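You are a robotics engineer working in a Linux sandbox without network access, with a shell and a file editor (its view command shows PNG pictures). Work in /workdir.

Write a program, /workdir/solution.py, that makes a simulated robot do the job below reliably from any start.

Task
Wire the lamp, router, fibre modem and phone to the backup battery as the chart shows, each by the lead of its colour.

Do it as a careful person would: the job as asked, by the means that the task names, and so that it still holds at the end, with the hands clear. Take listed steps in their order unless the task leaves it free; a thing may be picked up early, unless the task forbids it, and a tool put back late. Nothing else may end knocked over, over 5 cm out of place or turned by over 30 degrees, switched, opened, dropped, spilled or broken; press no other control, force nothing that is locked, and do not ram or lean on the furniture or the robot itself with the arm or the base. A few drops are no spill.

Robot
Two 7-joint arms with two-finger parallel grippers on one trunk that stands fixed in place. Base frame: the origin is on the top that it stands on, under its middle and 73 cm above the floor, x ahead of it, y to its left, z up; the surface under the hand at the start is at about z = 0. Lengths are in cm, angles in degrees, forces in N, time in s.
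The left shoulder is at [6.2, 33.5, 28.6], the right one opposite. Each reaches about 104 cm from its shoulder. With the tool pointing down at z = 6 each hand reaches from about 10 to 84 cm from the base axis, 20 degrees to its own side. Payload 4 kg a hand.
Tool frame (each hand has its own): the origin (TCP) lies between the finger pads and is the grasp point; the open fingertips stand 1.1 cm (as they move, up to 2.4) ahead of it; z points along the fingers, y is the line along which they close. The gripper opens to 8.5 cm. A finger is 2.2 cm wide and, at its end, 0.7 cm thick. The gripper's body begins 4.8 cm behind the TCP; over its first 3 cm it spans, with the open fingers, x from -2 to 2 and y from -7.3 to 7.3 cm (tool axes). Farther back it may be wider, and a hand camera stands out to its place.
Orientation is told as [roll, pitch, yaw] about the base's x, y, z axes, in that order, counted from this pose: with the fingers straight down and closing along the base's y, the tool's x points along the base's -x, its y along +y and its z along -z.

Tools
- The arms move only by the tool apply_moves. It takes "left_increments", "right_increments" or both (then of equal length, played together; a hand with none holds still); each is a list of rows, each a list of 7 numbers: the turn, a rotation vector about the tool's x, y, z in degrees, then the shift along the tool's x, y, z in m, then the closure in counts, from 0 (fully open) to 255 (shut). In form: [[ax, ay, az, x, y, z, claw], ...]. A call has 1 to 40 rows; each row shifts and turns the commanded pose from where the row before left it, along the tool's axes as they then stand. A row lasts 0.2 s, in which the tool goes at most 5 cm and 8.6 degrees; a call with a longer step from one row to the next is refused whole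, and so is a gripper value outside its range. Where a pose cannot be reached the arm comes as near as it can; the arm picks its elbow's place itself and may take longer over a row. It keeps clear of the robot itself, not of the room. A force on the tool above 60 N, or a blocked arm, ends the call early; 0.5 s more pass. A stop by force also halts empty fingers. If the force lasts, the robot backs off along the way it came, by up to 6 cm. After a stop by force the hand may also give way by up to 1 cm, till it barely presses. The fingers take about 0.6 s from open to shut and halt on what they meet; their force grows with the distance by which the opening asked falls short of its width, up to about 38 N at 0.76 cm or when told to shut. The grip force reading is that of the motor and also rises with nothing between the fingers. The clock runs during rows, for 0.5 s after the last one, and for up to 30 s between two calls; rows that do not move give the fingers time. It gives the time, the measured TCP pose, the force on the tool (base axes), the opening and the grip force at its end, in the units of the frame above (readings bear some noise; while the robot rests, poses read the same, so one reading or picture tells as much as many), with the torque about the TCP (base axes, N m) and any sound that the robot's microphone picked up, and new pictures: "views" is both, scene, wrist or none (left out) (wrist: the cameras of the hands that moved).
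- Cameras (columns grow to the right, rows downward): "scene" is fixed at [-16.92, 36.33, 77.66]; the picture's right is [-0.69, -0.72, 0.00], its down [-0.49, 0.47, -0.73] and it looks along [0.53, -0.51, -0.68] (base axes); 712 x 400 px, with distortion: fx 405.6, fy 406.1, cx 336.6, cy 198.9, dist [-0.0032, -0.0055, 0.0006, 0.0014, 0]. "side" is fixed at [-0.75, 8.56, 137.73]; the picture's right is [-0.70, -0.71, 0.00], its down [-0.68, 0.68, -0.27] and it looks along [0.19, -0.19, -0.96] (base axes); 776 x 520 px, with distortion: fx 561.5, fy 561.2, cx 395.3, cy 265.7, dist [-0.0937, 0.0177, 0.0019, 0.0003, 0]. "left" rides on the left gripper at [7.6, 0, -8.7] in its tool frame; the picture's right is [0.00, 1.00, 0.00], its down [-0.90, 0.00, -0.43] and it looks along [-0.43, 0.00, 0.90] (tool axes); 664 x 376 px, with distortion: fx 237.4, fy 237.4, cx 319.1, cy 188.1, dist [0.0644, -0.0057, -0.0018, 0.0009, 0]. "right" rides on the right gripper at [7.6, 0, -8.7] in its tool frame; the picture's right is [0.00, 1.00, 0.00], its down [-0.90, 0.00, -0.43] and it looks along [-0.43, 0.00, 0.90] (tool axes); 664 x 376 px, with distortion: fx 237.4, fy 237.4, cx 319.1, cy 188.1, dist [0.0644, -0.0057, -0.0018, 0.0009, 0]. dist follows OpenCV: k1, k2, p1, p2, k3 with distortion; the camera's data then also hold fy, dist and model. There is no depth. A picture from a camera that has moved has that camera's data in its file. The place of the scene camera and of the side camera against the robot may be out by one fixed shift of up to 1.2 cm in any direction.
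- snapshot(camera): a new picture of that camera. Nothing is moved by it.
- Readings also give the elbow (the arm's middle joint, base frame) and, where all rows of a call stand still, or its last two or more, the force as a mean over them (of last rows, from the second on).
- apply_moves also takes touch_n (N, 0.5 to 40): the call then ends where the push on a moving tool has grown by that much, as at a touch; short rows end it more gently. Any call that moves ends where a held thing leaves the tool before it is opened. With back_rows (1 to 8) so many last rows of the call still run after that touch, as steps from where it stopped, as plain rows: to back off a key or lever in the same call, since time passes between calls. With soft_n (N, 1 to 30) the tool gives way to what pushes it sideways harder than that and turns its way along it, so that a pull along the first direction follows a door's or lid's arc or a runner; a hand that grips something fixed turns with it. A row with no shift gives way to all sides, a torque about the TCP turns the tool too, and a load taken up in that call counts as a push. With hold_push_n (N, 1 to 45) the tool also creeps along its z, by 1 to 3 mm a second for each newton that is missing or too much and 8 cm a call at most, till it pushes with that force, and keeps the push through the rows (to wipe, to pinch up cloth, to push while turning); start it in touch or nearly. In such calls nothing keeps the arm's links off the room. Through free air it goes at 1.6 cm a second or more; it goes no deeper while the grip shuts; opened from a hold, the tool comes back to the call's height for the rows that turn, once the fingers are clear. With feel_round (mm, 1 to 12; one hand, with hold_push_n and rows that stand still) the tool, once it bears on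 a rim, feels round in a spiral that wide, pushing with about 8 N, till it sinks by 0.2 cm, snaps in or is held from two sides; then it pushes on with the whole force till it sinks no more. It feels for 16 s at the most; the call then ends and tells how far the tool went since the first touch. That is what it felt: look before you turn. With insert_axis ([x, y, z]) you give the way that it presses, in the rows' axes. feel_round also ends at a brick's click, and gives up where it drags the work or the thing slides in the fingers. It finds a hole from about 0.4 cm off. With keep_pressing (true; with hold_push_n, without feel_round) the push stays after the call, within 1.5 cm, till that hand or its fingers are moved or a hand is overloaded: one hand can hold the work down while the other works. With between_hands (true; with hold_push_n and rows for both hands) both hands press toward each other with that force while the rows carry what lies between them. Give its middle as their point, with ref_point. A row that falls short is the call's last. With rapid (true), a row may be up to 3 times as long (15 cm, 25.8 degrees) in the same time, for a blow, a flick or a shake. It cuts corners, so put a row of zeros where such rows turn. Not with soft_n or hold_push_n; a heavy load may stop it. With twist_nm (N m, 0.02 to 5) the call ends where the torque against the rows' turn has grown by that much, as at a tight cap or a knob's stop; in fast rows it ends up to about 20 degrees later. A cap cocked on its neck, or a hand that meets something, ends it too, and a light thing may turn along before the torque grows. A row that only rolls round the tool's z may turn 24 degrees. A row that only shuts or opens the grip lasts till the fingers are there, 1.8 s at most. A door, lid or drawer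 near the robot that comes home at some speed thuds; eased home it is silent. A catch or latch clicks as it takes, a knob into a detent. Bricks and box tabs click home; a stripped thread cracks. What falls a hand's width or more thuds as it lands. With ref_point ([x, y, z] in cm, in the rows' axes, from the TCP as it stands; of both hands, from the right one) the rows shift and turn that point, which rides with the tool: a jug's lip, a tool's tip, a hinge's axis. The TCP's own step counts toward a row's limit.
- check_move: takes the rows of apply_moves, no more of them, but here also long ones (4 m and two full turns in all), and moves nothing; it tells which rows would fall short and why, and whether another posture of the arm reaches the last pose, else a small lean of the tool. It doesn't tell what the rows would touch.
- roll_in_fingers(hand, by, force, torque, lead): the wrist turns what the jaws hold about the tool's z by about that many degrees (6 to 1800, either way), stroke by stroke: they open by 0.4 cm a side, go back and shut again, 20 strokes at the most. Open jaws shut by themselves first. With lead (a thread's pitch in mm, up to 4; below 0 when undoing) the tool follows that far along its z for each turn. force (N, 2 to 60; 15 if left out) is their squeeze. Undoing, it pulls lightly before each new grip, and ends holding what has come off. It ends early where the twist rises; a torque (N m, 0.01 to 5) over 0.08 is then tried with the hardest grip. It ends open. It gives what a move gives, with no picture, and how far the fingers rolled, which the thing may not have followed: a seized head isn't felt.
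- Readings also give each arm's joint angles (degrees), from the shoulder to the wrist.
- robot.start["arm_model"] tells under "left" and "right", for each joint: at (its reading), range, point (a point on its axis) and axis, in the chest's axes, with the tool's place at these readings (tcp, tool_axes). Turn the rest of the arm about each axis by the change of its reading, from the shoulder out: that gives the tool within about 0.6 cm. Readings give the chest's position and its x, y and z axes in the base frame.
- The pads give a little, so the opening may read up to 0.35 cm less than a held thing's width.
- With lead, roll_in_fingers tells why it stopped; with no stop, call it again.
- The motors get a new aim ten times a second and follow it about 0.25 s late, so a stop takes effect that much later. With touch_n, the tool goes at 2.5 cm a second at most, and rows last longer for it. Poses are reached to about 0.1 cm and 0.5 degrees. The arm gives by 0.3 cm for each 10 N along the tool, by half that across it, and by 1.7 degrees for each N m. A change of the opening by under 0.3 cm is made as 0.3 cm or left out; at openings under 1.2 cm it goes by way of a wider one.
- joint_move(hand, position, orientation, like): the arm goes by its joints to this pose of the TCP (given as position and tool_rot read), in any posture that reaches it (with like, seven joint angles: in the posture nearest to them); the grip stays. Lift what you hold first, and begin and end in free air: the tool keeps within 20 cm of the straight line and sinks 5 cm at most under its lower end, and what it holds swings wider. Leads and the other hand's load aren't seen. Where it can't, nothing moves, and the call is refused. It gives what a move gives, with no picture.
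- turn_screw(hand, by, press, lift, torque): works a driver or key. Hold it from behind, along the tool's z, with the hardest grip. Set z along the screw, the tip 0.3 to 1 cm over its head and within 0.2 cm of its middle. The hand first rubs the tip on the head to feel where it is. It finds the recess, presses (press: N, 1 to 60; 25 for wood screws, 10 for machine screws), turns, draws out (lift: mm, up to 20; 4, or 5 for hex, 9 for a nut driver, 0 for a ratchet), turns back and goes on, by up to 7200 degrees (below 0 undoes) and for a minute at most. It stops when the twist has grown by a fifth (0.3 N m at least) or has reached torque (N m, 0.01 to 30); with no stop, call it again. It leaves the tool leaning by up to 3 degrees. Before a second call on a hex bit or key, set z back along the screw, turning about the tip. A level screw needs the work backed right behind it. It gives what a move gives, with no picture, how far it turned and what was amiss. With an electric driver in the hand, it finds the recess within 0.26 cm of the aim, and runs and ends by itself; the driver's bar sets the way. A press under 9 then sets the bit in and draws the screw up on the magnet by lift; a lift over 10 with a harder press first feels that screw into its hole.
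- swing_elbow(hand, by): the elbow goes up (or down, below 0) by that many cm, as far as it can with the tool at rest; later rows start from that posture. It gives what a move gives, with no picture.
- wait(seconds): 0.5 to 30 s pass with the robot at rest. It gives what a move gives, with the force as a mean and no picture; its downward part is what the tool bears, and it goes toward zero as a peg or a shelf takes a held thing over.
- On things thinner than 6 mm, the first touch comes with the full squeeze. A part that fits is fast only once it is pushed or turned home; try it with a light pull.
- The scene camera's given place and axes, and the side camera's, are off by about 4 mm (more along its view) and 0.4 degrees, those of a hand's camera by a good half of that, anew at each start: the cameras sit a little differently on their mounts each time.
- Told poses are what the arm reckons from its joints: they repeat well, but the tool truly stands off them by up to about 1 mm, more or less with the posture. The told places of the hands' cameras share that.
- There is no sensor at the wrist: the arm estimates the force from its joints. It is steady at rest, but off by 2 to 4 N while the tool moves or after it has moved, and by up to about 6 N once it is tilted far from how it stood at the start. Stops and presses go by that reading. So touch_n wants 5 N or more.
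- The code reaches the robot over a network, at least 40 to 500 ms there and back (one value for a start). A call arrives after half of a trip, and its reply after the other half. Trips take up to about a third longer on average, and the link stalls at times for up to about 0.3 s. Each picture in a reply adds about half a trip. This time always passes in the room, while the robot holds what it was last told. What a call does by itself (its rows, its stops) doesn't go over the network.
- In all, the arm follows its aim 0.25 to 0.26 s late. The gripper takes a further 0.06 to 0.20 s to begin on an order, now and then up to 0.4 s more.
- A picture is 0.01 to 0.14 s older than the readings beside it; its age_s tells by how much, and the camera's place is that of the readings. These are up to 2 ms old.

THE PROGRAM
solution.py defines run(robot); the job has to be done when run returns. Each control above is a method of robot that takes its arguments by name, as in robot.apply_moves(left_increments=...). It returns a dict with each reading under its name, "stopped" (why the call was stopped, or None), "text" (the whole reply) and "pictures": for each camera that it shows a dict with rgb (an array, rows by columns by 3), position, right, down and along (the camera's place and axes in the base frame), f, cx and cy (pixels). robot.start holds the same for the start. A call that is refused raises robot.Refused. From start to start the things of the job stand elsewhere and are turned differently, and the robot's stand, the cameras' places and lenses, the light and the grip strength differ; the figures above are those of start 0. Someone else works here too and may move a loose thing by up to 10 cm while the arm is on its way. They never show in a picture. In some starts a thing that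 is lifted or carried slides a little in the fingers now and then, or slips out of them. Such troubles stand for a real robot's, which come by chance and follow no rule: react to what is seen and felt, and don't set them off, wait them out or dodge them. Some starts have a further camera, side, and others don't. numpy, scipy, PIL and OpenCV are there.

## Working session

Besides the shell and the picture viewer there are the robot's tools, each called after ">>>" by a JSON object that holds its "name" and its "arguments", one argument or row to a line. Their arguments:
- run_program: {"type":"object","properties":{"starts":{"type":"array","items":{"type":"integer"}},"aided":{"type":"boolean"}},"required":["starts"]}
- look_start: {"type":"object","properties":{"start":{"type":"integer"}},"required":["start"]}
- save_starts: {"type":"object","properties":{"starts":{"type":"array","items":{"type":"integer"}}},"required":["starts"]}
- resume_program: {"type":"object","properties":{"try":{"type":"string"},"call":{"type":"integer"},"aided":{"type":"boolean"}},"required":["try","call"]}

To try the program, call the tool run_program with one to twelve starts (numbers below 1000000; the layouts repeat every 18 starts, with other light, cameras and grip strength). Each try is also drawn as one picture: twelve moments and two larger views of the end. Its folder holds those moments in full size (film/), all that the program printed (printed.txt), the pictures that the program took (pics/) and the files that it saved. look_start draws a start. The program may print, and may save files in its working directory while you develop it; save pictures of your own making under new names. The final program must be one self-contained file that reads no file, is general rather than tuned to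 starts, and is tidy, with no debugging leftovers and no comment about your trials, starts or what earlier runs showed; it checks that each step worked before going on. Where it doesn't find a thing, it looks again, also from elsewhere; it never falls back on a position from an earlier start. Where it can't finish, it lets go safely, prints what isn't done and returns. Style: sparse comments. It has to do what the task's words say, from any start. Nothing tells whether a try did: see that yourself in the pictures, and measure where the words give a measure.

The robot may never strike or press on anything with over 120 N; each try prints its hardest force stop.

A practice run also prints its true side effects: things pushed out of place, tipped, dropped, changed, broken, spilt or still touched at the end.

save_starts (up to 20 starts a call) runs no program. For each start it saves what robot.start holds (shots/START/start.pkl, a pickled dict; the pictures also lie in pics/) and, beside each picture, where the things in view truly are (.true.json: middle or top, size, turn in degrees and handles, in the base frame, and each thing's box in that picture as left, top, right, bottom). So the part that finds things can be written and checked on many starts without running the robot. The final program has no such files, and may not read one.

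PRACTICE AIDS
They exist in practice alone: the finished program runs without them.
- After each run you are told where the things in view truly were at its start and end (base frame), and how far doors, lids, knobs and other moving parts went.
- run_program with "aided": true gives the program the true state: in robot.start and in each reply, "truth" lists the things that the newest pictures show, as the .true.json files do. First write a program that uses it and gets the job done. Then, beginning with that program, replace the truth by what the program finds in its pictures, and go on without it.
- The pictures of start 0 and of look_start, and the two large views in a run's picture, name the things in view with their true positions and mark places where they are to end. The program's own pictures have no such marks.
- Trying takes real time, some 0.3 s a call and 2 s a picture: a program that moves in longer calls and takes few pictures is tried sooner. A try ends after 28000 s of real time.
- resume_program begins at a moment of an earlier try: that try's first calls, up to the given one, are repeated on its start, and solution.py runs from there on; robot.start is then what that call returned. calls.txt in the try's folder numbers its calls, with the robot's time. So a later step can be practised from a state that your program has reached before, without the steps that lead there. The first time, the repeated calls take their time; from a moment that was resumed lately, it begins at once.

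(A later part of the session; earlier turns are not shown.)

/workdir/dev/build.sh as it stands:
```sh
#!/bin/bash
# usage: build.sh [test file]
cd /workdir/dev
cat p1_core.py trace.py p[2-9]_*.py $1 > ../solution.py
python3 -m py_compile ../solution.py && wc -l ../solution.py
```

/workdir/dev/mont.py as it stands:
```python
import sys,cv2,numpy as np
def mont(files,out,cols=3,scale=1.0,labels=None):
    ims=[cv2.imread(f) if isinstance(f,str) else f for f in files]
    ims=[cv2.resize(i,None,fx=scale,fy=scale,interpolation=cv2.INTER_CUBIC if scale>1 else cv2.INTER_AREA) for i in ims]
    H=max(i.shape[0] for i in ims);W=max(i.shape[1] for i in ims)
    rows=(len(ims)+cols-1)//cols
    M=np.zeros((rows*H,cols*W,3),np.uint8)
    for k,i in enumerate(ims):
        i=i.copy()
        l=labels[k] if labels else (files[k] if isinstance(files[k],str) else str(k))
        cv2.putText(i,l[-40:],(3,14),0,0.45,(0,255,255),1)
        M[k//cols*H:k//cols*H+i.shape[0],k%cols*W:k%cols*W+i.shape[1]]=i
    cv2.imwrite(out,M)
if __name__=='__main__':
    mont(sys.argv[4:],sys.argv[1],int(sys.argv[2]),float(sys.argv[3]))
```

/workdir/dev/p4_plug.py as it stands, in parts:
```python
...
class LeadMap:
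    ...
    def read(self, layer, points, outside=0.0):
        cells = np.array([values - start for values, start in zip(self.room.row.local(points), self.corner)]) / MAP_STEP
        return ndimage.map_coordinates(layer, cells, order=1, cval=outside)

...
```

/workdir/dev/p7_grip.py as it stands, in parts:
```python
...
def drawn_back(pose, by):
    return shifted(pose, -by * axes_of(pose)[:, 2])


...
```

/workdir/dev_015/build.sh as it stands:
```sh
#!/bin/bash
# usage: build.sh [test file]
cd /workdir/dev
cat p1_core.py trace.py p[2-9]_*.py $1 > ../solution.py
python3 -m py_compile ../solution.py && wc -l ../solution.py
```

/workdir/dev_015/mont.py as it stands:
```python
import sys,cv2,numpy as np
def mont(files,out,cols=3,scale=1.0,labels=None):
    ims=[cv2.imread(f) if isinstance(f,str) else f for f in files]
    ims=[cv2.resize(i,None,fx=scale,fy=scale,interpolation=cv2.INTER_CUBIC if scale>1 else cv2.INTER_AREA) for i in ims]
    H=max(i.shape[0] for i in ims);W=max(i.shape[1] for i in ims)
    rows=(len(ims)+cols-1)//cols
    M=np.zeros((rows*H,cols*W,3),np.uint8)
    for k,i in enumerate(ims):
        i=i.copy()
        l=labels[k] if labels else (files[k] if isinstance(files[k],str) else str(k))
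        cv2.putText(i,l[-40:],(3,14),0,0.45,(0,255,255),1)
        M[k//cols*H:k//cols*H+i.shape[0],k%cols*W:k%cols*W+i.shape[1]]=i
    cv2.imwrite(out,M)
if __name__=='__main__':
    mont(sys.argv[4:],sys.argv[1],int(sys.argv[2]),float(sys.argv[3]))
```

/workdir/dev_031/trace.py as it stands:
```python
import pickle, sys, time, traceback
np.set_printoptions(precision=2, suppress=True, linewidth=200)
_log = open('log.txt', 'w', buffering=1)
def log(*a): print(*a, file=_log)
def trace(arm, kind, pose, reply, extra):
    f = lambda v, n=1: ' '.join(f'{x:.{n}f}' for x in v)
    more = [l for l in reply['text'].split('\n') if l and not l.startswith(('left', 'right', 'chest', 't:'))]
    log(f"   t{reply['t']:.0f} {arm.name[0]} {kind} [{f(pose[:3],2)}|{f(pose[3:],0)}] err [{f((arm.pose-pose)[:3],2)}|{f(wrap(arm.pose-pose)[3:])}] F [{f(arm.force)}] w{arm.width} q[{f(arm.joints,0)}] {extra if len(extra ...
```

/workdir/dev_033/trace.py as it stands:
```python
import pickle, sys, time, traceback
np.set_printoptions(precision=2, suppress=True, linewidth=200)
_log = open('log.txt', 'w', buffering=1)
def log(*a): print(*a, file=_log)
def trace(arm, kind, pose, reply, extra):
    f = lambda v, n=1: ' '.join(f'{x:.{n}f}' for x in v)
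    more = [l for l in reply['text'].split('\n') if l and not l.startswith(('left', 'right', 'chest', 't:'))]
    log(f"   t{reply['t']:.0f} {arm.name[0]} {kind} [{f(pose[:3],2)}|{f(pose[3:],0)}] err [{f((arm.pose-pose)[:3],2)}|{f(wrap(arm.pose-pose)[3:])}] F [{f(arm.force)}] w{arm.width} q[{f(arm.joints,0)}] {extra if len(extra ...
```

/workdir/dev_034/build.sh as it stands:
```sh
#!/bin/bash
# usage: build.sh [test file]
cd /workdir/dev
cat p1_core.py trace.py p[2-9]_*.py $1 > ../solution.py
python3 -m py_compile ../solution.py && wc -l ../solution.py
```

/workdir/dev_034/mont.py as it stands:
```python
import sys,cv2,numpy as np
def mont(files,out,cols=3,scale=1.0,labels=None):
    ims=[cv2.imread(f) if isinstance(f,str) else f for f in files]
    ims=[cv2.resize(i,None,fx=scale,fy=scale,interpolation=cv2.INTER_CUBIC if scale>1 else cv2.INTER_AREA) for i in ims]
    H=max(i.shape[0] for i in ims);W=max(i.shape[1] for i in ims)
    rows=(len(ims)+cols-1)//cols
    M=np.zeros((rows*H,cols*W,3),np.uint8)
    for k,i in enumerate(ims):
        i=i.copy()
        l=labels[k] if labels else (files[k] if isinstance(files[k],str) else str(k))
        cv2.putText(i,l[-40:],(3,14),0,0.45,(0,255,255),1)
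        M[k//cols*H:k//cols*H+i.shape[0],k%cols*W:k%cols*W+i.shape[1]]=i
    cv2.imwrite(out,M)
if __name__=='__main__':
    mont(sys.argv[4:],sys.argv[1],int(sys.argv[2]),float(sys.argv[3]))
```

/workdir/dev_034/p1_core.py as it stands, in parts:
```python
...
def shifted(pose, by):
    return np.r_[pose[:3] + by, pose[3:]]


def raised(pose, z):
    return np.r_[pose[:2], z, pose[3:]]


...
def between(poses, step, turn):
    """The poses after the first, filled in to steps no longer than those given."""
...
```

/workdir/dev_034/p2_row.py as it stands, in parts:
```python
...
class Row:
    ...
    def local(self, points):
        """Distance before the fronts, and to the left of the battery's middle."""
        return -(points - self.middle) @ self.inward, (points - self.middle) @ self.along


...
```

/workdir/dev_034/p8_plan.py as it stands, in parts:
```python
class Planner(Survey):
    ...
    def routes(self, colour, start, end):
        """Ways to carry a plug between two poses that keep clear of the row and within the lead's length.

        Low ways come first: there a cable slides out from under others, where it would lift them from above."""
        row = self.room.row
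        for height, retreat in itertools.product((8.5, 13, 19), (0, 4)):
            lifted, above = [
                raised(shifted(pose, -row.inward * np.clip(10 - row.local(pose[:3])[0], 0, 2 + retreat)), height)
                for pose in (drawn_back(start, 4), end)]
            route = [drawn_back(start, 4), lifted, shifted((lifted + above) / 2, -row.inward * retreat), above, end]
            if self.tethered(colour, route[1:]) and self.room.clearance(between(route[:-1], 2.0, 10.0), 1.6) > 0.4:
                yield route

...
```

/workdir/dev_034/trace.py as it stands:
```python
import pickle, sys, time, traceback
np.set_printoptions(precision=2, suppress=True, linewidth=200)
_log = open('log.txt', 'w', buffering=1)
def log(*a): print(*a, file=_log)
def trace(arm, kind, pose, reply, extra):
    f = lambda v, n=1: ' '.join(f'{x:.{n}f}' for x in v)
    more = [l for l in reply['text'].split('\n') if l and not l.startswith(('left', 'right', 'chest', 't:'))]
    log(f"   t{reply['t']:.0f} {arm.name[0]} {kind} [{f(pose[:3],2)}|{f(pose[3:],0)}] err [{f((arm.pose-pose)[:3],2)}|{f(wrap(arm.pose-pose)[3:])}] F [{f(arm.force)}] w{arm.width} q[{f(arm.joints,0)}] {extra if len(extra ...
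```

```bash
cd /workdir && cat dev/t_r108.py | tail -30; cat dev/seq.py; cat dev/p1_core.py
```

```text
def _survey(self):
    sockets = np.array([[41.526, -4.939, 3.504], [41.539, -9.943, 3.499], [41.553, -14.949, 3.498], [41.567, -19.956, 3.494], [41.491, 24.573, 3.5], [41.508, 9.067, 3.503], [41.539, -33.471, 3.5], [41.555, -48.504, 3.502]])
    self.room = Room(Row(sockets[:4].mean(0), 0.05141861685221428), sockets, self.arms)
    self.left.mount, self.right.mount = np.array([[0.068, -0.183, 0.123, -0.053, -0.125, -0.045], [0.237, 0.15, -0.033, 0.107, -0.111, 0.181]])
    self.room.seated = set(map(int, "03457".strip("-")))
    self.arm = self.left
    for arm in self.arms:
        arm.claw = claw_for(arm.width)
    return {'yellow':(3,4),'red':(1,5),'blue':(0,6),'green':(2,7)}
Job.survey = _survey
_run = run
def run(robot):
    for k, v in {'arm_model': {'left': {'at': [18.19, 36.33, -23.53, 58.25, 13.69, 87.8, 141.95], 'range': [[-175.0, 175.0], [-126.0, 126.0], [-175.0, 175.0], [2.0, 145.0], [-175.0, 175.0], [-117.0, 117.0], [-175.0, 175.0]], 'point': [[6.0, 33.0, -12.83], [6.17, 33.51, 0.0], [18.21, 30.23, 16.95], [29.67, 25.84, 34.05], [45.7, 12.52, 33.41], [54.03, 5.98, 33.0], [54.02, 5.96, 16.26]], 'axis': [[0.0, 0.0, -1.0], [0.3121, 0.95, 0.0], [0.5629, -0.1849, 0.8056], [0.5917, 0.7707, -0.2365], [0.787, -0.6158, -0.0381], [0.6162, 0.7876, 0.0], [0.0002, -0.0002, -1.0]], 'slides': [False, False, False, False, False, False, False], 'tcp': [54.02, 5.96, 2.05], 'tool_axes': [[-1.0, 0.0, -0.0002], [0.0, 1.0, -0.0002], [0.0002, -0.0002, -1.0]]}, 'right': {'at': [18.05, 19.93, 57.49, 76.58, -16.73, 92.28, -142.87], 'range': [[-175.0, 175.0], [-126.0, 126.0], [-175.0, 175.0], [2.0, 145.0], [-175.0, 175.0], [-117.0, 117.0], [-175.0, 175.0]], 'point': [[6.0, -33.0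, -12.83], [6.17, -33.51, 0.0], [13.18, -31.9, 19.78], [20.37, -29.19, 39.38], [37.35, -41.28, 40.03], [45.8, -47.66, 40.45], [45.82, -47.64, 23.7]], 'axis': [[0.0, 0.0, 1.0], [-0.3098, 0.9508, 0.0], [-0.3241, -0.1056, -0.9401], [0.5873, 0.7566, -0.2875], [-0.7966, 0.6032, -0.04], [0.6037, 0.7972, 0.0002], [-0.0003, 0.0, 1.0]], 'slides': [False, False, False, False, False, False, False], 'tcp': [45.82, -47.64, 9.5], 'tool_axes': [[-1.0, 0.0001, -0.0003], [0.0001, 1.0, 0.0], [0.0003, 0.0, -1.0]]}}, 'chest axes': [[1.0, 0.0, 0.0], [0.0, 1.0, 0.0], [0.0, 0.0, 1.0]], 'chest position': [0.0, -0.0, 28.59]}.items():
        robot.start.setdefault(k, v)
    _run(robot)
def _work(self):
    self.wiring = self.survey()
    self.attempt(self.connect_next)
Job.work = _work
_go = Arm.go
def _g(self, *poses, **options):
    if len(poses) == 3 and self.claw == 255:
        path = between([self.aim, *poses], 3.0, 25.0)
        for p in path:
            _go(self, p, **options); self.look(); log('inhand', p[:3].round(), round(p[5]))
    else:
        _go(self, *poses, **options)
Arm.go = _g
import sys,re,glob,json; sys.path.insert(0,'/workdir/dev')
from mont import mont
import cv2
run=sys.argv[1]; a=int(sys.argv[2]) if len(sys.argv)>2 else 0; b=int(sys.argv[3]) if len(sys.argv)>3 else 12
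L=open(f'/workdir/runs/{run}/log.txt').read().split('\n')
pics=[p for p in sorted(glob.glob(f'/workdir/runs/{run}/pics/*.png')) if '/000_' not in p]
nl=sum(l.startswith('   look') for l in L); pics=pics[-nl:]
n=-1;ims=[];labs=[]
for l in L:
    if l.startswith('   look'): n+=1
    if l.startswith(('inhand','seated')): ims.append(cv2.imread(pics[n])[40:290,130:510]); labs.append(pics[n].split('/')[-1]+l[:16])
k=len(ims[a:b]); mont(ims[a:b],'/workdir/view/seq.png',min(4,k),1.0 if k>3 else 1.3,labs[a:b])
"""Wires four devices to the backup battery as the wall chart shows.

The hand cameras find the sockets, read the chart and map the leads. Each plug is then gripped, carried
to its socket and pushed until it snaps in; one that can't be gripped where it lies is first pulled clear.
Lengths are in cm and angles in degrees. A pose is [x, y, z, roll, pitch, yaw].
"""
import collections
import functools
import itertools

import cv2
import numpy as np
from scipy import ndimage
from scipy.optimize import least_squares
from scipy.spatial.transform import Rotation

DOWN = np.diag([-1.0, 1.0, -1.0])
UP = np.array([0.0, 0.0, 1.0])
WRIST = 30.95  # from the wrist's centre to the TCP
HIGH = 31.0  # a TCP this high clears every device
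OVER = 12.0  # and this high, every plug and lead
OPEN = 8.55
SNAG = 14  # a guarded move ends at this force, in N


class Setback(Exception):
    """A step did not work out."""


TROUBLES = (Setback, ValueError, cv2.error)  # a fit or a cut-out can fail on a poor picture


def axes_of(pose):
    return Rotation.from_euler("xyz", np.asarray(pose, float)[..., 3:], degrees=True).as_matrix() @ DOWN


def heading(yaw):
    return np.array([np.cos(np.radians(yaw)), np.sin(np.radians(yaw)), 0.0])


def bearing(way):
    return np.degrees(np.arctan2(way[1], way[0]))


def wrap(angle):
    return (np.asarray(angle) + 180.0) % 360.0 - 180.0


def unit(v):
    return v / np.linalg.norm(v, axis=-1, keepdims=True)


def shifted(pose, by):
    return np.r_[pose[:3] + by, pose[3:]]


def raised(pose, z):
    return np.r_[pose[:2], z, pose[3:]]


def overhead(pose):
    return raised(pose, max(pose[2], OVER))


def between(poses, step, turn):
    """The poses after the first, filled in to steps no longer than those given."""
    out = []
    for a, b in zip(poses, poses[1:]):
        n = max(np.linalg.norm((b - a)[:3]) / step, np.linalg.norm((b - a)[3:]) / turn, 1)
        out += list(np.linspace(a, b, int(np.ceil(n)) + 1)[1:])
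    return out


class View:
    """A picture with its camera; mount is a correction (shift, turn) in the camera's own axes."""

    def __init__(self, picture, mount=np.zeros(6)):
        self.picture = picture
        self.rgb = np.asarray(picture["rgb"])
        told = np.array([picture["right"], picture["down"], picture["along"]], float)
        self.axes = Rotation.from_rotvec(mount[3:], degrees=True).as_matrix() @ told
        self.position = np.array(picture["position"], float) + mount[:3] @ told
        self.focal = np.array([picture["f"], picture.get("fy", picture["f"])], float)
        self.centre = np.array([picture["cx"], picture["cy"]], float)
        self.dist = np.array(picture.get("dist", np.zeros(5)), float)

    def tints(self):
        return tints(self.rgb)

    def deep_tints(self):
        """Tints that hold up in the gripper's shadow."""
        return tints(self.rgb, 0.1)

    def project(self, points):
        """Pixels of points; those behind the camera or far to its side fall outside the picture."""
        q = (np.asarray(points, float) - self.position) @ self.axes.T
        depth = np.maximum(q[..., 2], 0.5 * np.hypot(q[..., 0], q[..., 1]) + 1e-6)
        x, y = q[..., 0] / depth, q[..., 1] / depth
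        k1, k2, p1, p2, k3 = self.dist
        r = x * x + y * y
        g = 1 + r * (k1 + r * (k2 + r * k3))
        u = x * g + 2 * p1 * x * y + p2 * (r + 2 * x * x)
        v = y * g + p1 * (r + 2 * y * y) + 2 * p2 * x * y
        return np.stack([u, v], -1) * self.focal + self.centre

    def sample(self, image, points, outside=0):
        """The image's values at a two-dimensional array of points."""
        uv = self.project(points).astype(np.float32)
        return cv2.remap(image, uv[..., 0], uv[..., 1], cv2.INTER_LINEAR, borderValue=(outside,) * 3)


def grid(origin, across, down, columns, rows):
    """Points origin + column * across + row * down, as rows by columns by 3."""
    return origin + columns[None, :, None] * np.asarray(across) + rows[:, None, None] * np.asarray(down)


class Chain:
    """Kinematics of one arm, for many postures at a time."""

    def __init__(self, start, name):
        model = start["arm_model"][name]
        chest, origin = np.array(start["chest axes"], float), np.array(start["chest position"], float)
        self.at = np.array(model["at"], float)
        self.low, self.high = np.array(model["range"], float).T
        self.points = np.array(model["point"]) @ chest + origin
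        self.hinges = unit(np.array(model["axis"]) @ chest)
        self.tcp = np.array(model["tcp"]) @ chest + origin
        self.tool = (np.array(model["tool_axes"]) @ chest).T
        self.shoulder = self.points[1]
        _, tool, points, hinges = self.forward(np.zeros((1, 7)))
        self.upright = tool[0]
        self.sense = np.sign(hinges[0] @ [0, 1, 1])
        self.upper, self.fore = np.diff(points[0, [1, 3, 5], 2])

    def forward(self, q):
        frame, shift = np.tile(np.eye(3), (len(q), 1, 1)), np.zeros((len(q), 3))
        points, hinges = [], []
        for point, hinge, angle in zip(self.points, self.hinges, np.radians(q - self.at).T):
            points.append(frame @ point + shift)
            hinges.append(frame @ hinge)
            frame = frame @ Rotation.from_rotvec(np.outer(angle, hinge)).as_matrix()
            shift = points[-1] - frame @ point
        return frame @ self.tcp + shift, frame @ self.tool, np.stack(points, 1), np.stack(hinges, 1)

    def span(self, pose):
        return np.linalg.norm(pose[:3] - WRIST * axes_of(pose)[:, 2] - self.shoulder)

    def reaches(self, pose):
        return 26.0 < self.span(pose) < self.upper + self.fore - 1.5

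    def postures(self, pose, swivels):
        """Joint angles for a pose, with the elbow swung from the top by each of the swivels."""
        tool = axes_of(pose)
        line = pose[:3] - WRIST * tool[:, 2] - self.shoulder
        span, along = np.linalg.norm(line), unit(line)
        ahead = (self.upper**2 - self.fore**2 + span**2) / (2 * span)
        top = unit(UP - along * along[2])
        out = []
        for swivel in np.radians(swivels):
            side = top * np.cos(swivel) + np.cross(along, top) * np.sin(swivel)
            elbow = ahead * along + np.sqrt(max(self.upper**2 - ahead**2, 1.0)) * side
            upper, fore = unit(elbow), unit(line - elbow)
            hinge = unit(np.cross(upper, fore))
            a, b, c = Rotation.from_matrix(np.c_[np.cross(hinge, upper), hinge, upper]).as_euler("ZYZ", degrees=True)
            wrist = np.c_[np.cross(hinge, fore), hinge, fore].T @ tool @ self.upright.T
            rest = [np.degrees(np.arccos(upper @ fore)), *Rotation.from_matrix(wrist).as_euler("ZYZ", degrees=True)]
            out += [[a, b, c, *rest], [a + 180, -b, c + 180, *rest]]
        return wrap(np.array(out) * self.sense)

    def towards(self, q, pose):
        """The least change of the joints that brings the tool to a pose nearby."""
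        target = axes_of(pose)
        for _ in range(2):
            tcp, tool, points, hinges = self.forward(q)
            error = np.c_[(pose[:3] - tcp) / 30, Rotation.from_matrix(target @ tool.transpose(0, 2, 1)).as_rotvec()]
            rates = np.concatenate([np.cross(hinges, tcp[:, None] - points) / 30, hinges], 2)
            weights = np.linalg.solve(rates.transpose(0, 2, 1) @ rates + 1e-4 * np.eye(6), error[..., None])
            q = q + np.degrees(rates @ weights)[..., 0]
        return q, points

    def ease(self, q, poses):
        """The least margin of each posture along a path, from joint limits and the room; 1 is ample."""
        worst = np.full(len(q), 1.0)
        side = np.sign(self.shoulder[1])
        for pose in [poses[0]] + between(poses, 5.0, 12.0):
            q, points = self.towards(q, pose)
            limits = np.minimum(q - self.low, self.high - q) / [30, 20, 30, 4, 30, 12, 25]
            elbow = points[:, 3]
            room = np.c_[(np.where(side > 0, 47, 62) - side * elbow[:, 1]) / 5,
                         (np.hypot(elbow[:, 0], elbow[:, 1]) - 13) / 6,
                         (elbow[:, 2] - 28) / 8,
                         (np.abs(q[:, 5]) + 8) / 25]
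            worst = np.minimum(worst, np.c_[limits, room].min(1))
        return worst


class Arm:
    """One arm with its gripper and camera; aim is the pose last asked for."""

    def __init__(self, robot, name):
        self.robot, self.name = robot, name
        self.chain = Chain(robot.start, name)
        self.side = 1 if name == "left" else -1
        self.rest = np.array([32.0, 38.0, HIGH] if self.side > 0 else [34.0, -56.0, HIGH])
        self.mount = np.zeros(6)
        self.claw = 0
        self.heard = set()
        self.wary = False  # a cable may hang on the fingers until the hand has been up high
        self.barred = False  # the last move was refused, or fell short without meeting anything
        self.shots = 0  # DEV
        self.aim = np.zeros(6)
        self.read(robot.start, True)

    def read(self, reply, adopt=False):
        """Takes in a reply. The aim follows the readings after a stop or a miss, but not while the arm gives to a load."""
        self.pose = np.r_[reply[self.name + "_position"], reply[self.name + "_tool_rot"]].astype(float)
        self.pose[5] = self.aim[5] + wrap(self.pose[5] - self.aim[5])
        self.joints = np.array(reply[self.name + "_joint angles"], float)
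        self.force = np.array(reply[self.name + "_force"], float)
        self.width = reply[self.name + "_width"]
        self.stopped = reply["stopped"]
        self.wary &= bool(self.stopped) or self.pose[2] < 25
        self.listen(reply)
        if adopt or self.stopped or self.off(self.aim) > 0.6 and np.linalg.norm(self.force) < 20:
            self.aim = self.pose.copy()

    def listen(self, reply):
        sounds = reply["text"].partition("heard:")[2].partition("\n")[0]
        self.heard |= {sound for sound in ("snap", "pop") if sound in sounds}

    def off(self, pose):
        return max(np.linalg.norm((self.pose - pose)[:3]), np.linalg.norm(wrap((self.pose - pose)[3:])) / 4)

    def pull(self):
        """The level direction in which something draws the hand, or zeros."""
        level = self.force * [1, 1, 0]
        return unit(level) if np.linalg.norm(level) > 2.5 else np.zeros(3)

    def rows(self, poses):
        out = []
        for a, b in zip([self.aim] + poses, poses):
            frame = axes_of(a)
            turn = Rotation.from_matrix(frame.T @ axes_of(b)).as_rotvec(degrees=True)
            out.append([float(v) for v in (*turn, *((b - a)[:3] @ frame / 100), self.claw)])
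        return out

    def call(self, control, **arguments):
        try:
            return control(**arguments)
        except self.robot.Refused as refusal:
            self.barred = True
            raise Setback(str(refusal))

    def play(self, poses, **options):
        reply = self.call(self.robot.apply_moves, **{self.name + "_increments": self.rows(poses)}, **options)
        path, self.aim = [self.aim, *poses], poses[-1].copy()
        self.read(reply, "hold_push_n" in options)
        if "row's line" in (self.stopped or ""):
            self.aim = min(between(path, 0.02, 0.5), key=self.off)
        trace(self, 'play', poses[-1], reply, options)  # DEV
        return reply

    def move(self, *poses, step=4.0, **options):
        """Goes straight from pose to pose, and tells whether it arrived."""
        path = between([self.aim, *poses], step, 7.0)
        if self.wary:
            options.setdefault("touch_n", SNAG)
        for i in range(0, len(path), 40):
            self.play(path[i:i + 40], **options)
            if self.stopped:
                break
        self.barred = not self.stopped and self.off(poses[-1]) > 0.6
        return not (self.stopped or self.barred)

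    def go(self, *poses, **options):
        if not self.move(*poses, **options):
            raise Setback(self.stopped or f"the {self.name} hand fell short")
        self.aim += 0.4 * (self.pose - self.aim)  # keeps the reckoning of the aim from drifting

    def press(self, way, force):
        """Pushes one way with a force, or as hard as the wrist can, and eases off again."""
        self.move(shifted(self.aim, (0.6 + force / 12) * way), step=0.25, touch_n=force)
        if not self.stopped:
            self.move(shifted(self.aim, way * ((self.pose - self.aim)[:3] @ way)), step=1.0)

    def jaws(self, opening):
        self.claw = claw_for(opening)
        self.play([self.aim])

    def look(self):
        reply = self.call(self.robot.snapshot, camera=self.name)
        self.listen(reply)
        self.shots += 1  # DEV
        log('   look', self.name, self.shots, self.aim)  # DEV
        return View(reply["pictures"][self.name], self.mount)

    def posture_for(self, poses):
        """The best posture in which to begin a path, and its margin."""
        if not all(self.chain.reaches(pose) for pose in poses):
            return None, -1.0
        swivels = np.arange(-60, 61, 15)
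        q = self.chain.postures(poses[0], swivels)
        ease = self.chain.ease(q, poses)
        best = np.argmax(ease - np.abs(q - self.joints).sum(1) / 3000 - np.abs(np.repeat(swivels, 2)) / 400)
        return q[best], ease[best]

    def staging(self, pose):
        """A high pose, turned like the one given, at which the arm may take a new posture."""
        return np.array([32.0, 6.0 if self.side > 0 else -12.0, HIGH, 0, 0, pose[5]])

    def take_posture(self, pose, like):
        if self.pose[2] < HIGH - 1:
            self.rise()
        reply = self.call(self.robot.joint_move, hand=self.name, position=pose[:3].tolist(),
                          orientation=wrap(pose[3:]).tolist(), like=like.tolist())
        self.aim = pose.copy()
        self.read(reply)
        trace(self, 'joint', pose, reply, like.round())  # DEV
        self.barred = self.off(pose) > 0.6
        if self.barred:
            raise Setback(f"the {self.name} arm did not reach its posture")

    def lift(self):
        if self.aim[2] < OVER - 0.5:
            self.go(overhead(self.aim), touch_n=SNAG)

    def give_room(self):
        """Moves a little toward the middle, where neither the joints' ends nor the other arm bar the way."""
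        way = (self.staging(self.aim) - self.aim)[:3]
        self.move(shifted(self.aim, way * 8 / max(np.linalg.norm(way), 8)), touch_n=SNAG)

    def rise(self):
        """Lifts the hand clear of the devices, nearer to its own shoulder where it is far out."""
        self.lift()
        top = np.r_[min(self.aim[0], 32.0), self.aim[1], HIGH, 0, 0, self.aim[5]]
        while self.chain.span(top) > 68:
            top[1] += self.side * 2.0
        self.move(top)
        if self.stopped or self.pose[2] < 20:
            raise Setback(f"the {self.name} hand could not rise")

    def reaches(self, pose):
        """Whether the pose is within reach and leaves room for the other hand at its rest."""
        return self.chain.reaches(pose) and self.side * pose[1] > -38 + 17 * (self.side < 0)

    def ease(self, poses):
        if not all(self.reaches(pose) for pose in poses):
            return -1.0
        return self.posture_for([self.staging(poses[0]), overhead(poses[0]), *poses])[1]

    def travel(self, poses, fits):
        """Goes to the first pose from above, in a posture that suits the rest; fits tells if a path is free."""
        poses = [overhead(poses[0]), *poses]
        self.lift()
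        self.aim[5] = poses[0][5] + wrap(self.aim[5] - poses[0][5])
        direct = [self.aim, *poses]
        if self.chain.ease(self.joints[None], direct)[0] < 0.6 or not fits(between(direct[:2], 2.0, 10.0)):
            staging = self.staging(poses[0])
            like, ease = self.posture_for([staging, *poses])
            if ease < 0.1:
                raise Setback(f"the {self.name} arm has no posture for this path")
            self.take_posture(staging, like)
        self.go(*poses[:2])

    def park(self):
        if np.linalg.norm(self.pose[:3] - self.rest) < 2:
            return
        options = []
        for yaw in (-90, 0, 60) if self.side < 0 else (60, 100, -30):
            pose = np.r_[self.rest, 0, 0, yaw]
            like, ease = self.posture_for([pose])
            options.append((ease - np.abs(like - self.joints).sum() / 500, pose, like))
        self.take_posture(*max(options, key=lambda option: option[0])[1:])


def claw_for(opening):
    return float(np.clip(255 * (1 - opening / OPEN), 0, 255))
```

```bash
cd /workdir && python3 - <<'E'
s=open('dev/t_r108.py').read()
s=s.replace("        path = between([self.aim, *poses], 3.0, 25.0)\n","        poses = [poses[0], raised(poses[1], 15), raised(poses[2], 15)]\n        path = between([self.aim, *poses], 4.0, 25.0)\n")
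open('dev/t_hi.py','w').write(s)
E
bash dev/build.sh t_hi.py
```

```text
1709 ../solution.py
```

>>> {"name": "resume_program", "arguments": {
  "try": "034_start108",
  "call": 237
}}

```text
start 108: the program ran to its end; ended at 720 s after 44 calls; force stops 0; side effects: none; picture: runs/040_start108/film.png
truly, at the start (base frame, cm): yellow lead middle [24.5, -41.9, 0.4]; yellow plug middle [30.6, -25.7, 0.8], turned -118.0 degrees; yellow plug middle [34.7, -29.6, 0.8], turned -106.0 degrees; red lead middle [29.3, 6.4, 0.3]; red plug middle [27.3, -10.1, 0.8], turned 94.0 degrees; red plug middle [32.5, -10.0, 0.8], turned 84.0 degrees; blue lead middle [35.7, 12.7, 0.3]; blue plug middle [31.0, -2.9, 0.8], turned -147.0 degrees; blue plug middle [36.1, -3.9, 0.8], turned 68.0 degrees; green lead middle [24.2, -33.9, 0.3]; green plug middle [14.6, -20.1, 0.8], turned 146.0 degrees; green plug middle [19.3, -18.0, 0.8], turned 171.0 degrees
truly, at the end (base frame, cm): yellow lead middle [34.2, -1.5, 2.6]; yellow plug middle [40.0, 24.4, 3.5], turned -88.0 degrees; yellow plug middle [40.0, -20.0, 3.5], turned 4.0 degrees; red lead middle [27.4, 11.4, 0.6]; red plug middle [27.3, -6.6, 0.8], turned 96.0 degrees; red plug middle [39.9, 9.0, 3.4], turned 169.0 degrees; blue lead middle [30.9, 9.0, 0.8]; blue plug middle [30.9, -3.1, 0.8], turned -102.0 degrees; blue plug middle [40.0, -5.0, 3.5], turned 103.0 degrees; green lead middle [32.5, -28.2, 2.1]; green plug middle [40.0, -15.0, 3.5], turned -84.0 degrees; green plug middle [40.0, -48.5, 3.5], turned -90.0 degrees
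Not done: the red lead is not plugged into the battery; the blue lead is not plugged into its device
```

```bash
cd /workdir && grep -v '^   ' runs/040_start108/log.txt | tail -40; python3 dev/seq.py 040_start108
```

```text
ROUND
plugs {'red': [Plug([27.38, -6.63, 0.8, 0.0, 0.0, -87.96] f1.00 s0.00)], 'blue': [Plug([30.97, -3.05, 0.8, 0.0, 0.0, -81.18] f0.98 s0.01)], 'green': [Plug([14.03, -22.87, 0.8, 0.0, 0.0, 149.94] f0.98 s0.01)]}
CONNECT green 9
plan direct left Plug([14.03, -22.87, 0.8, 0.0, 0.0, 149.94] f0.98 s0.01) (11, 20, 0, 0.2, 0.1, 2.6) 0.2s socket 2
high Plug([14.05, -22.85, 0.8, 0.0, 0.0, 149.9] f0.79 s0.00) [0. 0.] bw-0.74
low Plug([14.0, -22.87, 0.8, 0.0, 0.0, 150.14] f0.85 s0.00) free Plug([13.97, -22.87, 0.78, 3.05, 1.47, 150.77] f0.85 s0.00)
gripped [-0.27 -0.15  1.  ]
inhand [ 16. -22.   8.] 146
inhand [ 19. -21.  11.] 122
inhand [ 22. -19.  13.] 97
inhand [ 25. -18.  15.] 73
inhand [ 29. -17.  15.] 49
inhand [ 32. -16.  15.] 24
inhand [ 35. -15.  15.] 0
inhand [ 0.01 -0.05 -0.03  1.  ]
touch [-0.69  0.13  0.04]
pushed 28 [0.01] True
seated [0.09] f1.00
```

View /workdir/view/seq.png

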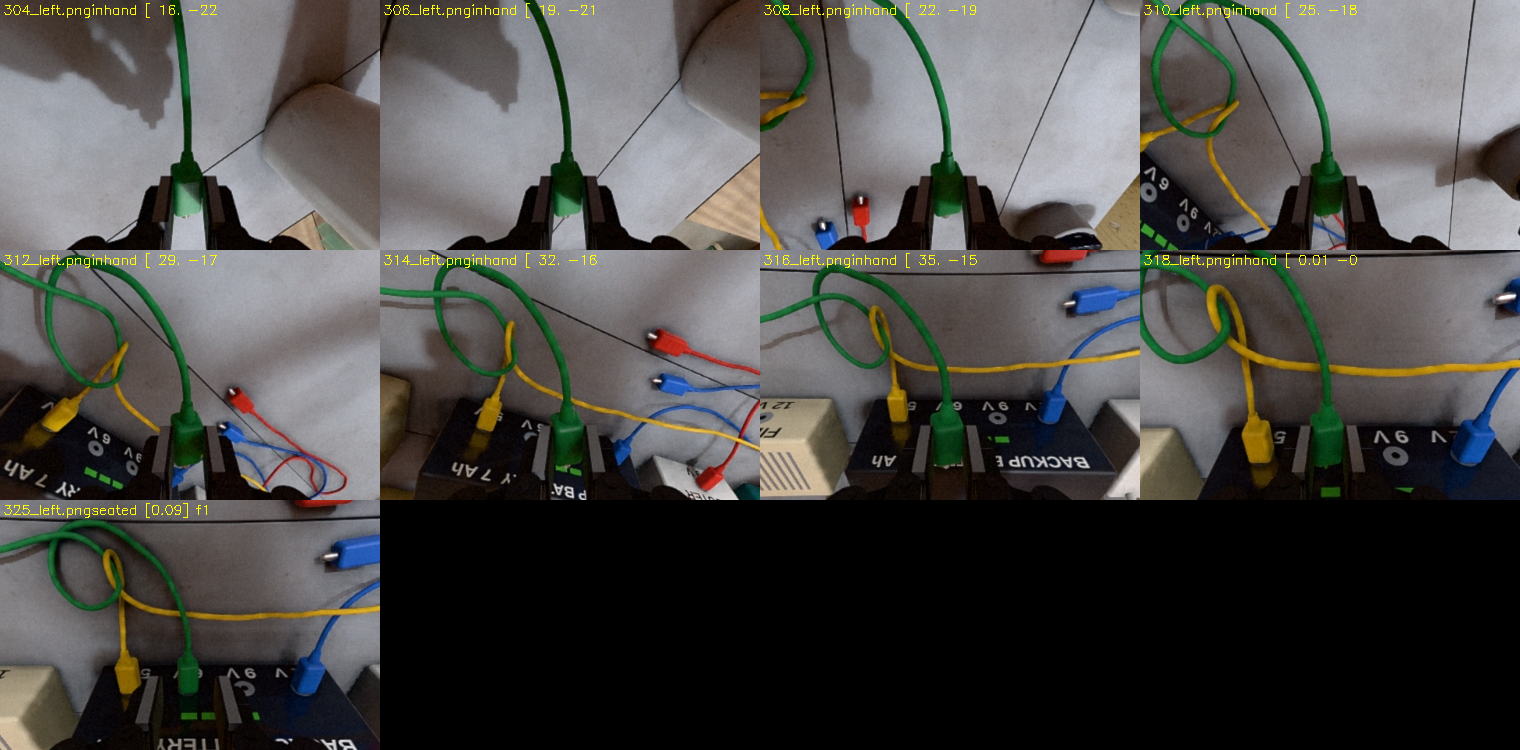

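```bash
cd /workdir && cp -r dev dev_038 && python3 - <<'E'
p='dev/p8_plan.py'
s=open(p).read()
old=s[s.index('        Low ways come first: there'):s.index('            route = [drawn_back(start, 4), lifted')]
new='''        Low ways come first: there a cable slides out from under others, where it would lift them from above.
        Toward a socket they rise, to pass over leads that are strung along the row."""
        row = self.room.row
        for height, retreat in itertools.product((8.5, 13, 19), (0, 4)):
            lifted, above = [
                raised(shifted(pose, -row.inward * np.clip(10 - row.local(pose[:3])[0], 0, 2 + retreat)), z)
                for pose, z in ((drawn_back(start, 4), height), (end, max(height, end[2] + 6.5)))]
'''
s=s.replace(old,new)
open(p,'w').write(s)
E
bash dev/build.sh t_r108.py
```

```text
1709 ../solution.py
```

>>> {"name": "resume_program", "arguments": {
  "try": "034_start108",
  "call": 237
}}

```text
start 108: the program ran to its end; ended at 726 s after 49 calls; force stops 0; side effects: none; picture: runs/041_start108/film.png
truly, at the start (base frame, cm): yellow lead middle [24.5, -41.9, 0.4]; yellow plug middle [30.6, -25.7, 0.8], turned -118.0 degrees; yellow plug middle [34.7, -29.6, 0.8], turned -106.0 degrees; red lead middle [29.3, 6.4, 0.3]; red plug middle [27.3, -10.1, 0.8], turned 94.0 degrees; red plug middle [32.5, -10.0, 0.8], turned 84.0 degrees; blue lead middle [35.7, 12.7, 0.3]; blue plug middle [31.0, -2.9, 0.8], turned -147.0 degrees; blue plug middle [36.1, -3.9, 0.8], turned 68.0 degrees; green lead middle [24.2, -33.9, 0.3]; green plug middle [14.6, -20.1, 0.8], turned 146.0 degrees; green plug middle [19.3, -18.0, 0.8], turned 171.0 degrees
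truly, at the end (base frame, cm): yellow lead middle [34.1, -1.4, 2.6]; yellow plug middle [40.0, 24.5, 3.5], turned -30.0 degrees; yellow plug middle [40.0, -20.0, 3.5], turned 5.0 degrees; red lead middle [27.4, 11.4, 0.6]; red plug middle [27.3, -6.6, 0.8], turned 97.0 degrees; red plug middle [39.9, 9.0, 3.4], turned 169.0 degrees; blue lead middle [30.9, 9.0, 0.8]; blue plug middle [30.9, -3.1, 0.8], turned -102.0 degrees; blue plug middle [40.0, -5.0, 3.5], turned 103.0 degrees; green lead middle [32.6, -28.2, 2.1]; green plug middle [40.0, -15.0, 3.5], turned -90.0 degrees; green plug middle [40.0, -48.5, 3.5], turned -90.0 degrees
Not done: the red lead is not plugged into the battery; the blue lead is not plugged into its device
```

```bash
cd /workdir && grep -v '^   ' runs/041_start108/log.txt | tail -20; python3 dev/seq.py 041_start108 2 14
```

```text
plugs {'red': [Plug([27.36, -6.63, 0.8, 0.0, 0.0, -88.37] f1.00 s0.00)], 'blue': [Plug([30.98, -3.04, 0.8, 0.0, 0.0, -81.4] f0.98 s0.01)], 'green': [Plug([14.01, -22.85, 0.8, 0.0, 0.0, 149.48] f0.98 s0.01)]}
CONNECT green 9
plan direct left Plug([14.01, -22.85, 0.8, 0.0, 0.0, 149.48] f0.98 s0.01) (11, 20, 0, 0.2, 0.1, 2.6) 0.1s socket 2
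high Plug([14.04, -22.86, 0.8, 0.0, 0.0, 149.91] f0.78 s0.00) [0. 0.] bw-0.75
low Plug([13.99, -22.87, 0.8, 0.0, 0.0, 150.01] f0.85 s0.00) free Plug([13.96, -22.87, 0.77, 2.61, 2.1, 150.97] f0.86 s0.00)
gripped [-0.29 -0.35  1.  ]
inhand [ 16. -22.   8.] 146
inhand [ 19. -21.   9.] 127
inhand [ 21. -20.   9.] 109
inhand [ 23. -19.  10.] 91
inhand [ 25. -18.  10.] 73
inhand [ 28. -17.  11.] 55
inhand [ 30. -17.  11.] 36
inhand [ 32. -16.  12.] 18
inhand [ 35. -15.  12.] 0
inhand [ 0.02 -0.33  0.09  1.  ]
touch [-0.86  0.02  0.06]
felt [-0.46  0.15  0.17]
pushed 28 [0.04] True
seated [0.09] f1.00
```

View /workdir/view/seq.png

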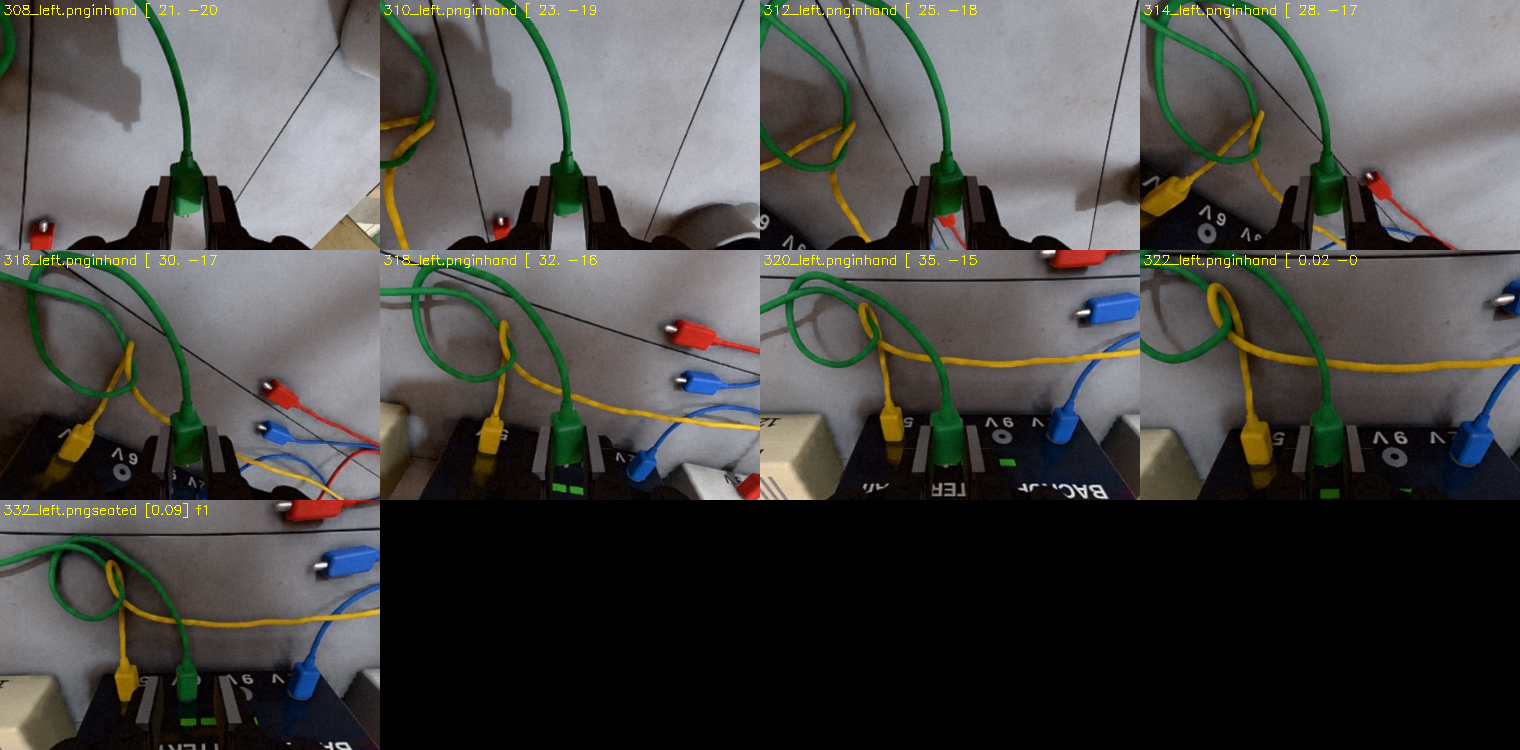

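```bash
cd /workdir && bash dev/build.sh
```

```text
1679 ../solution.py
```

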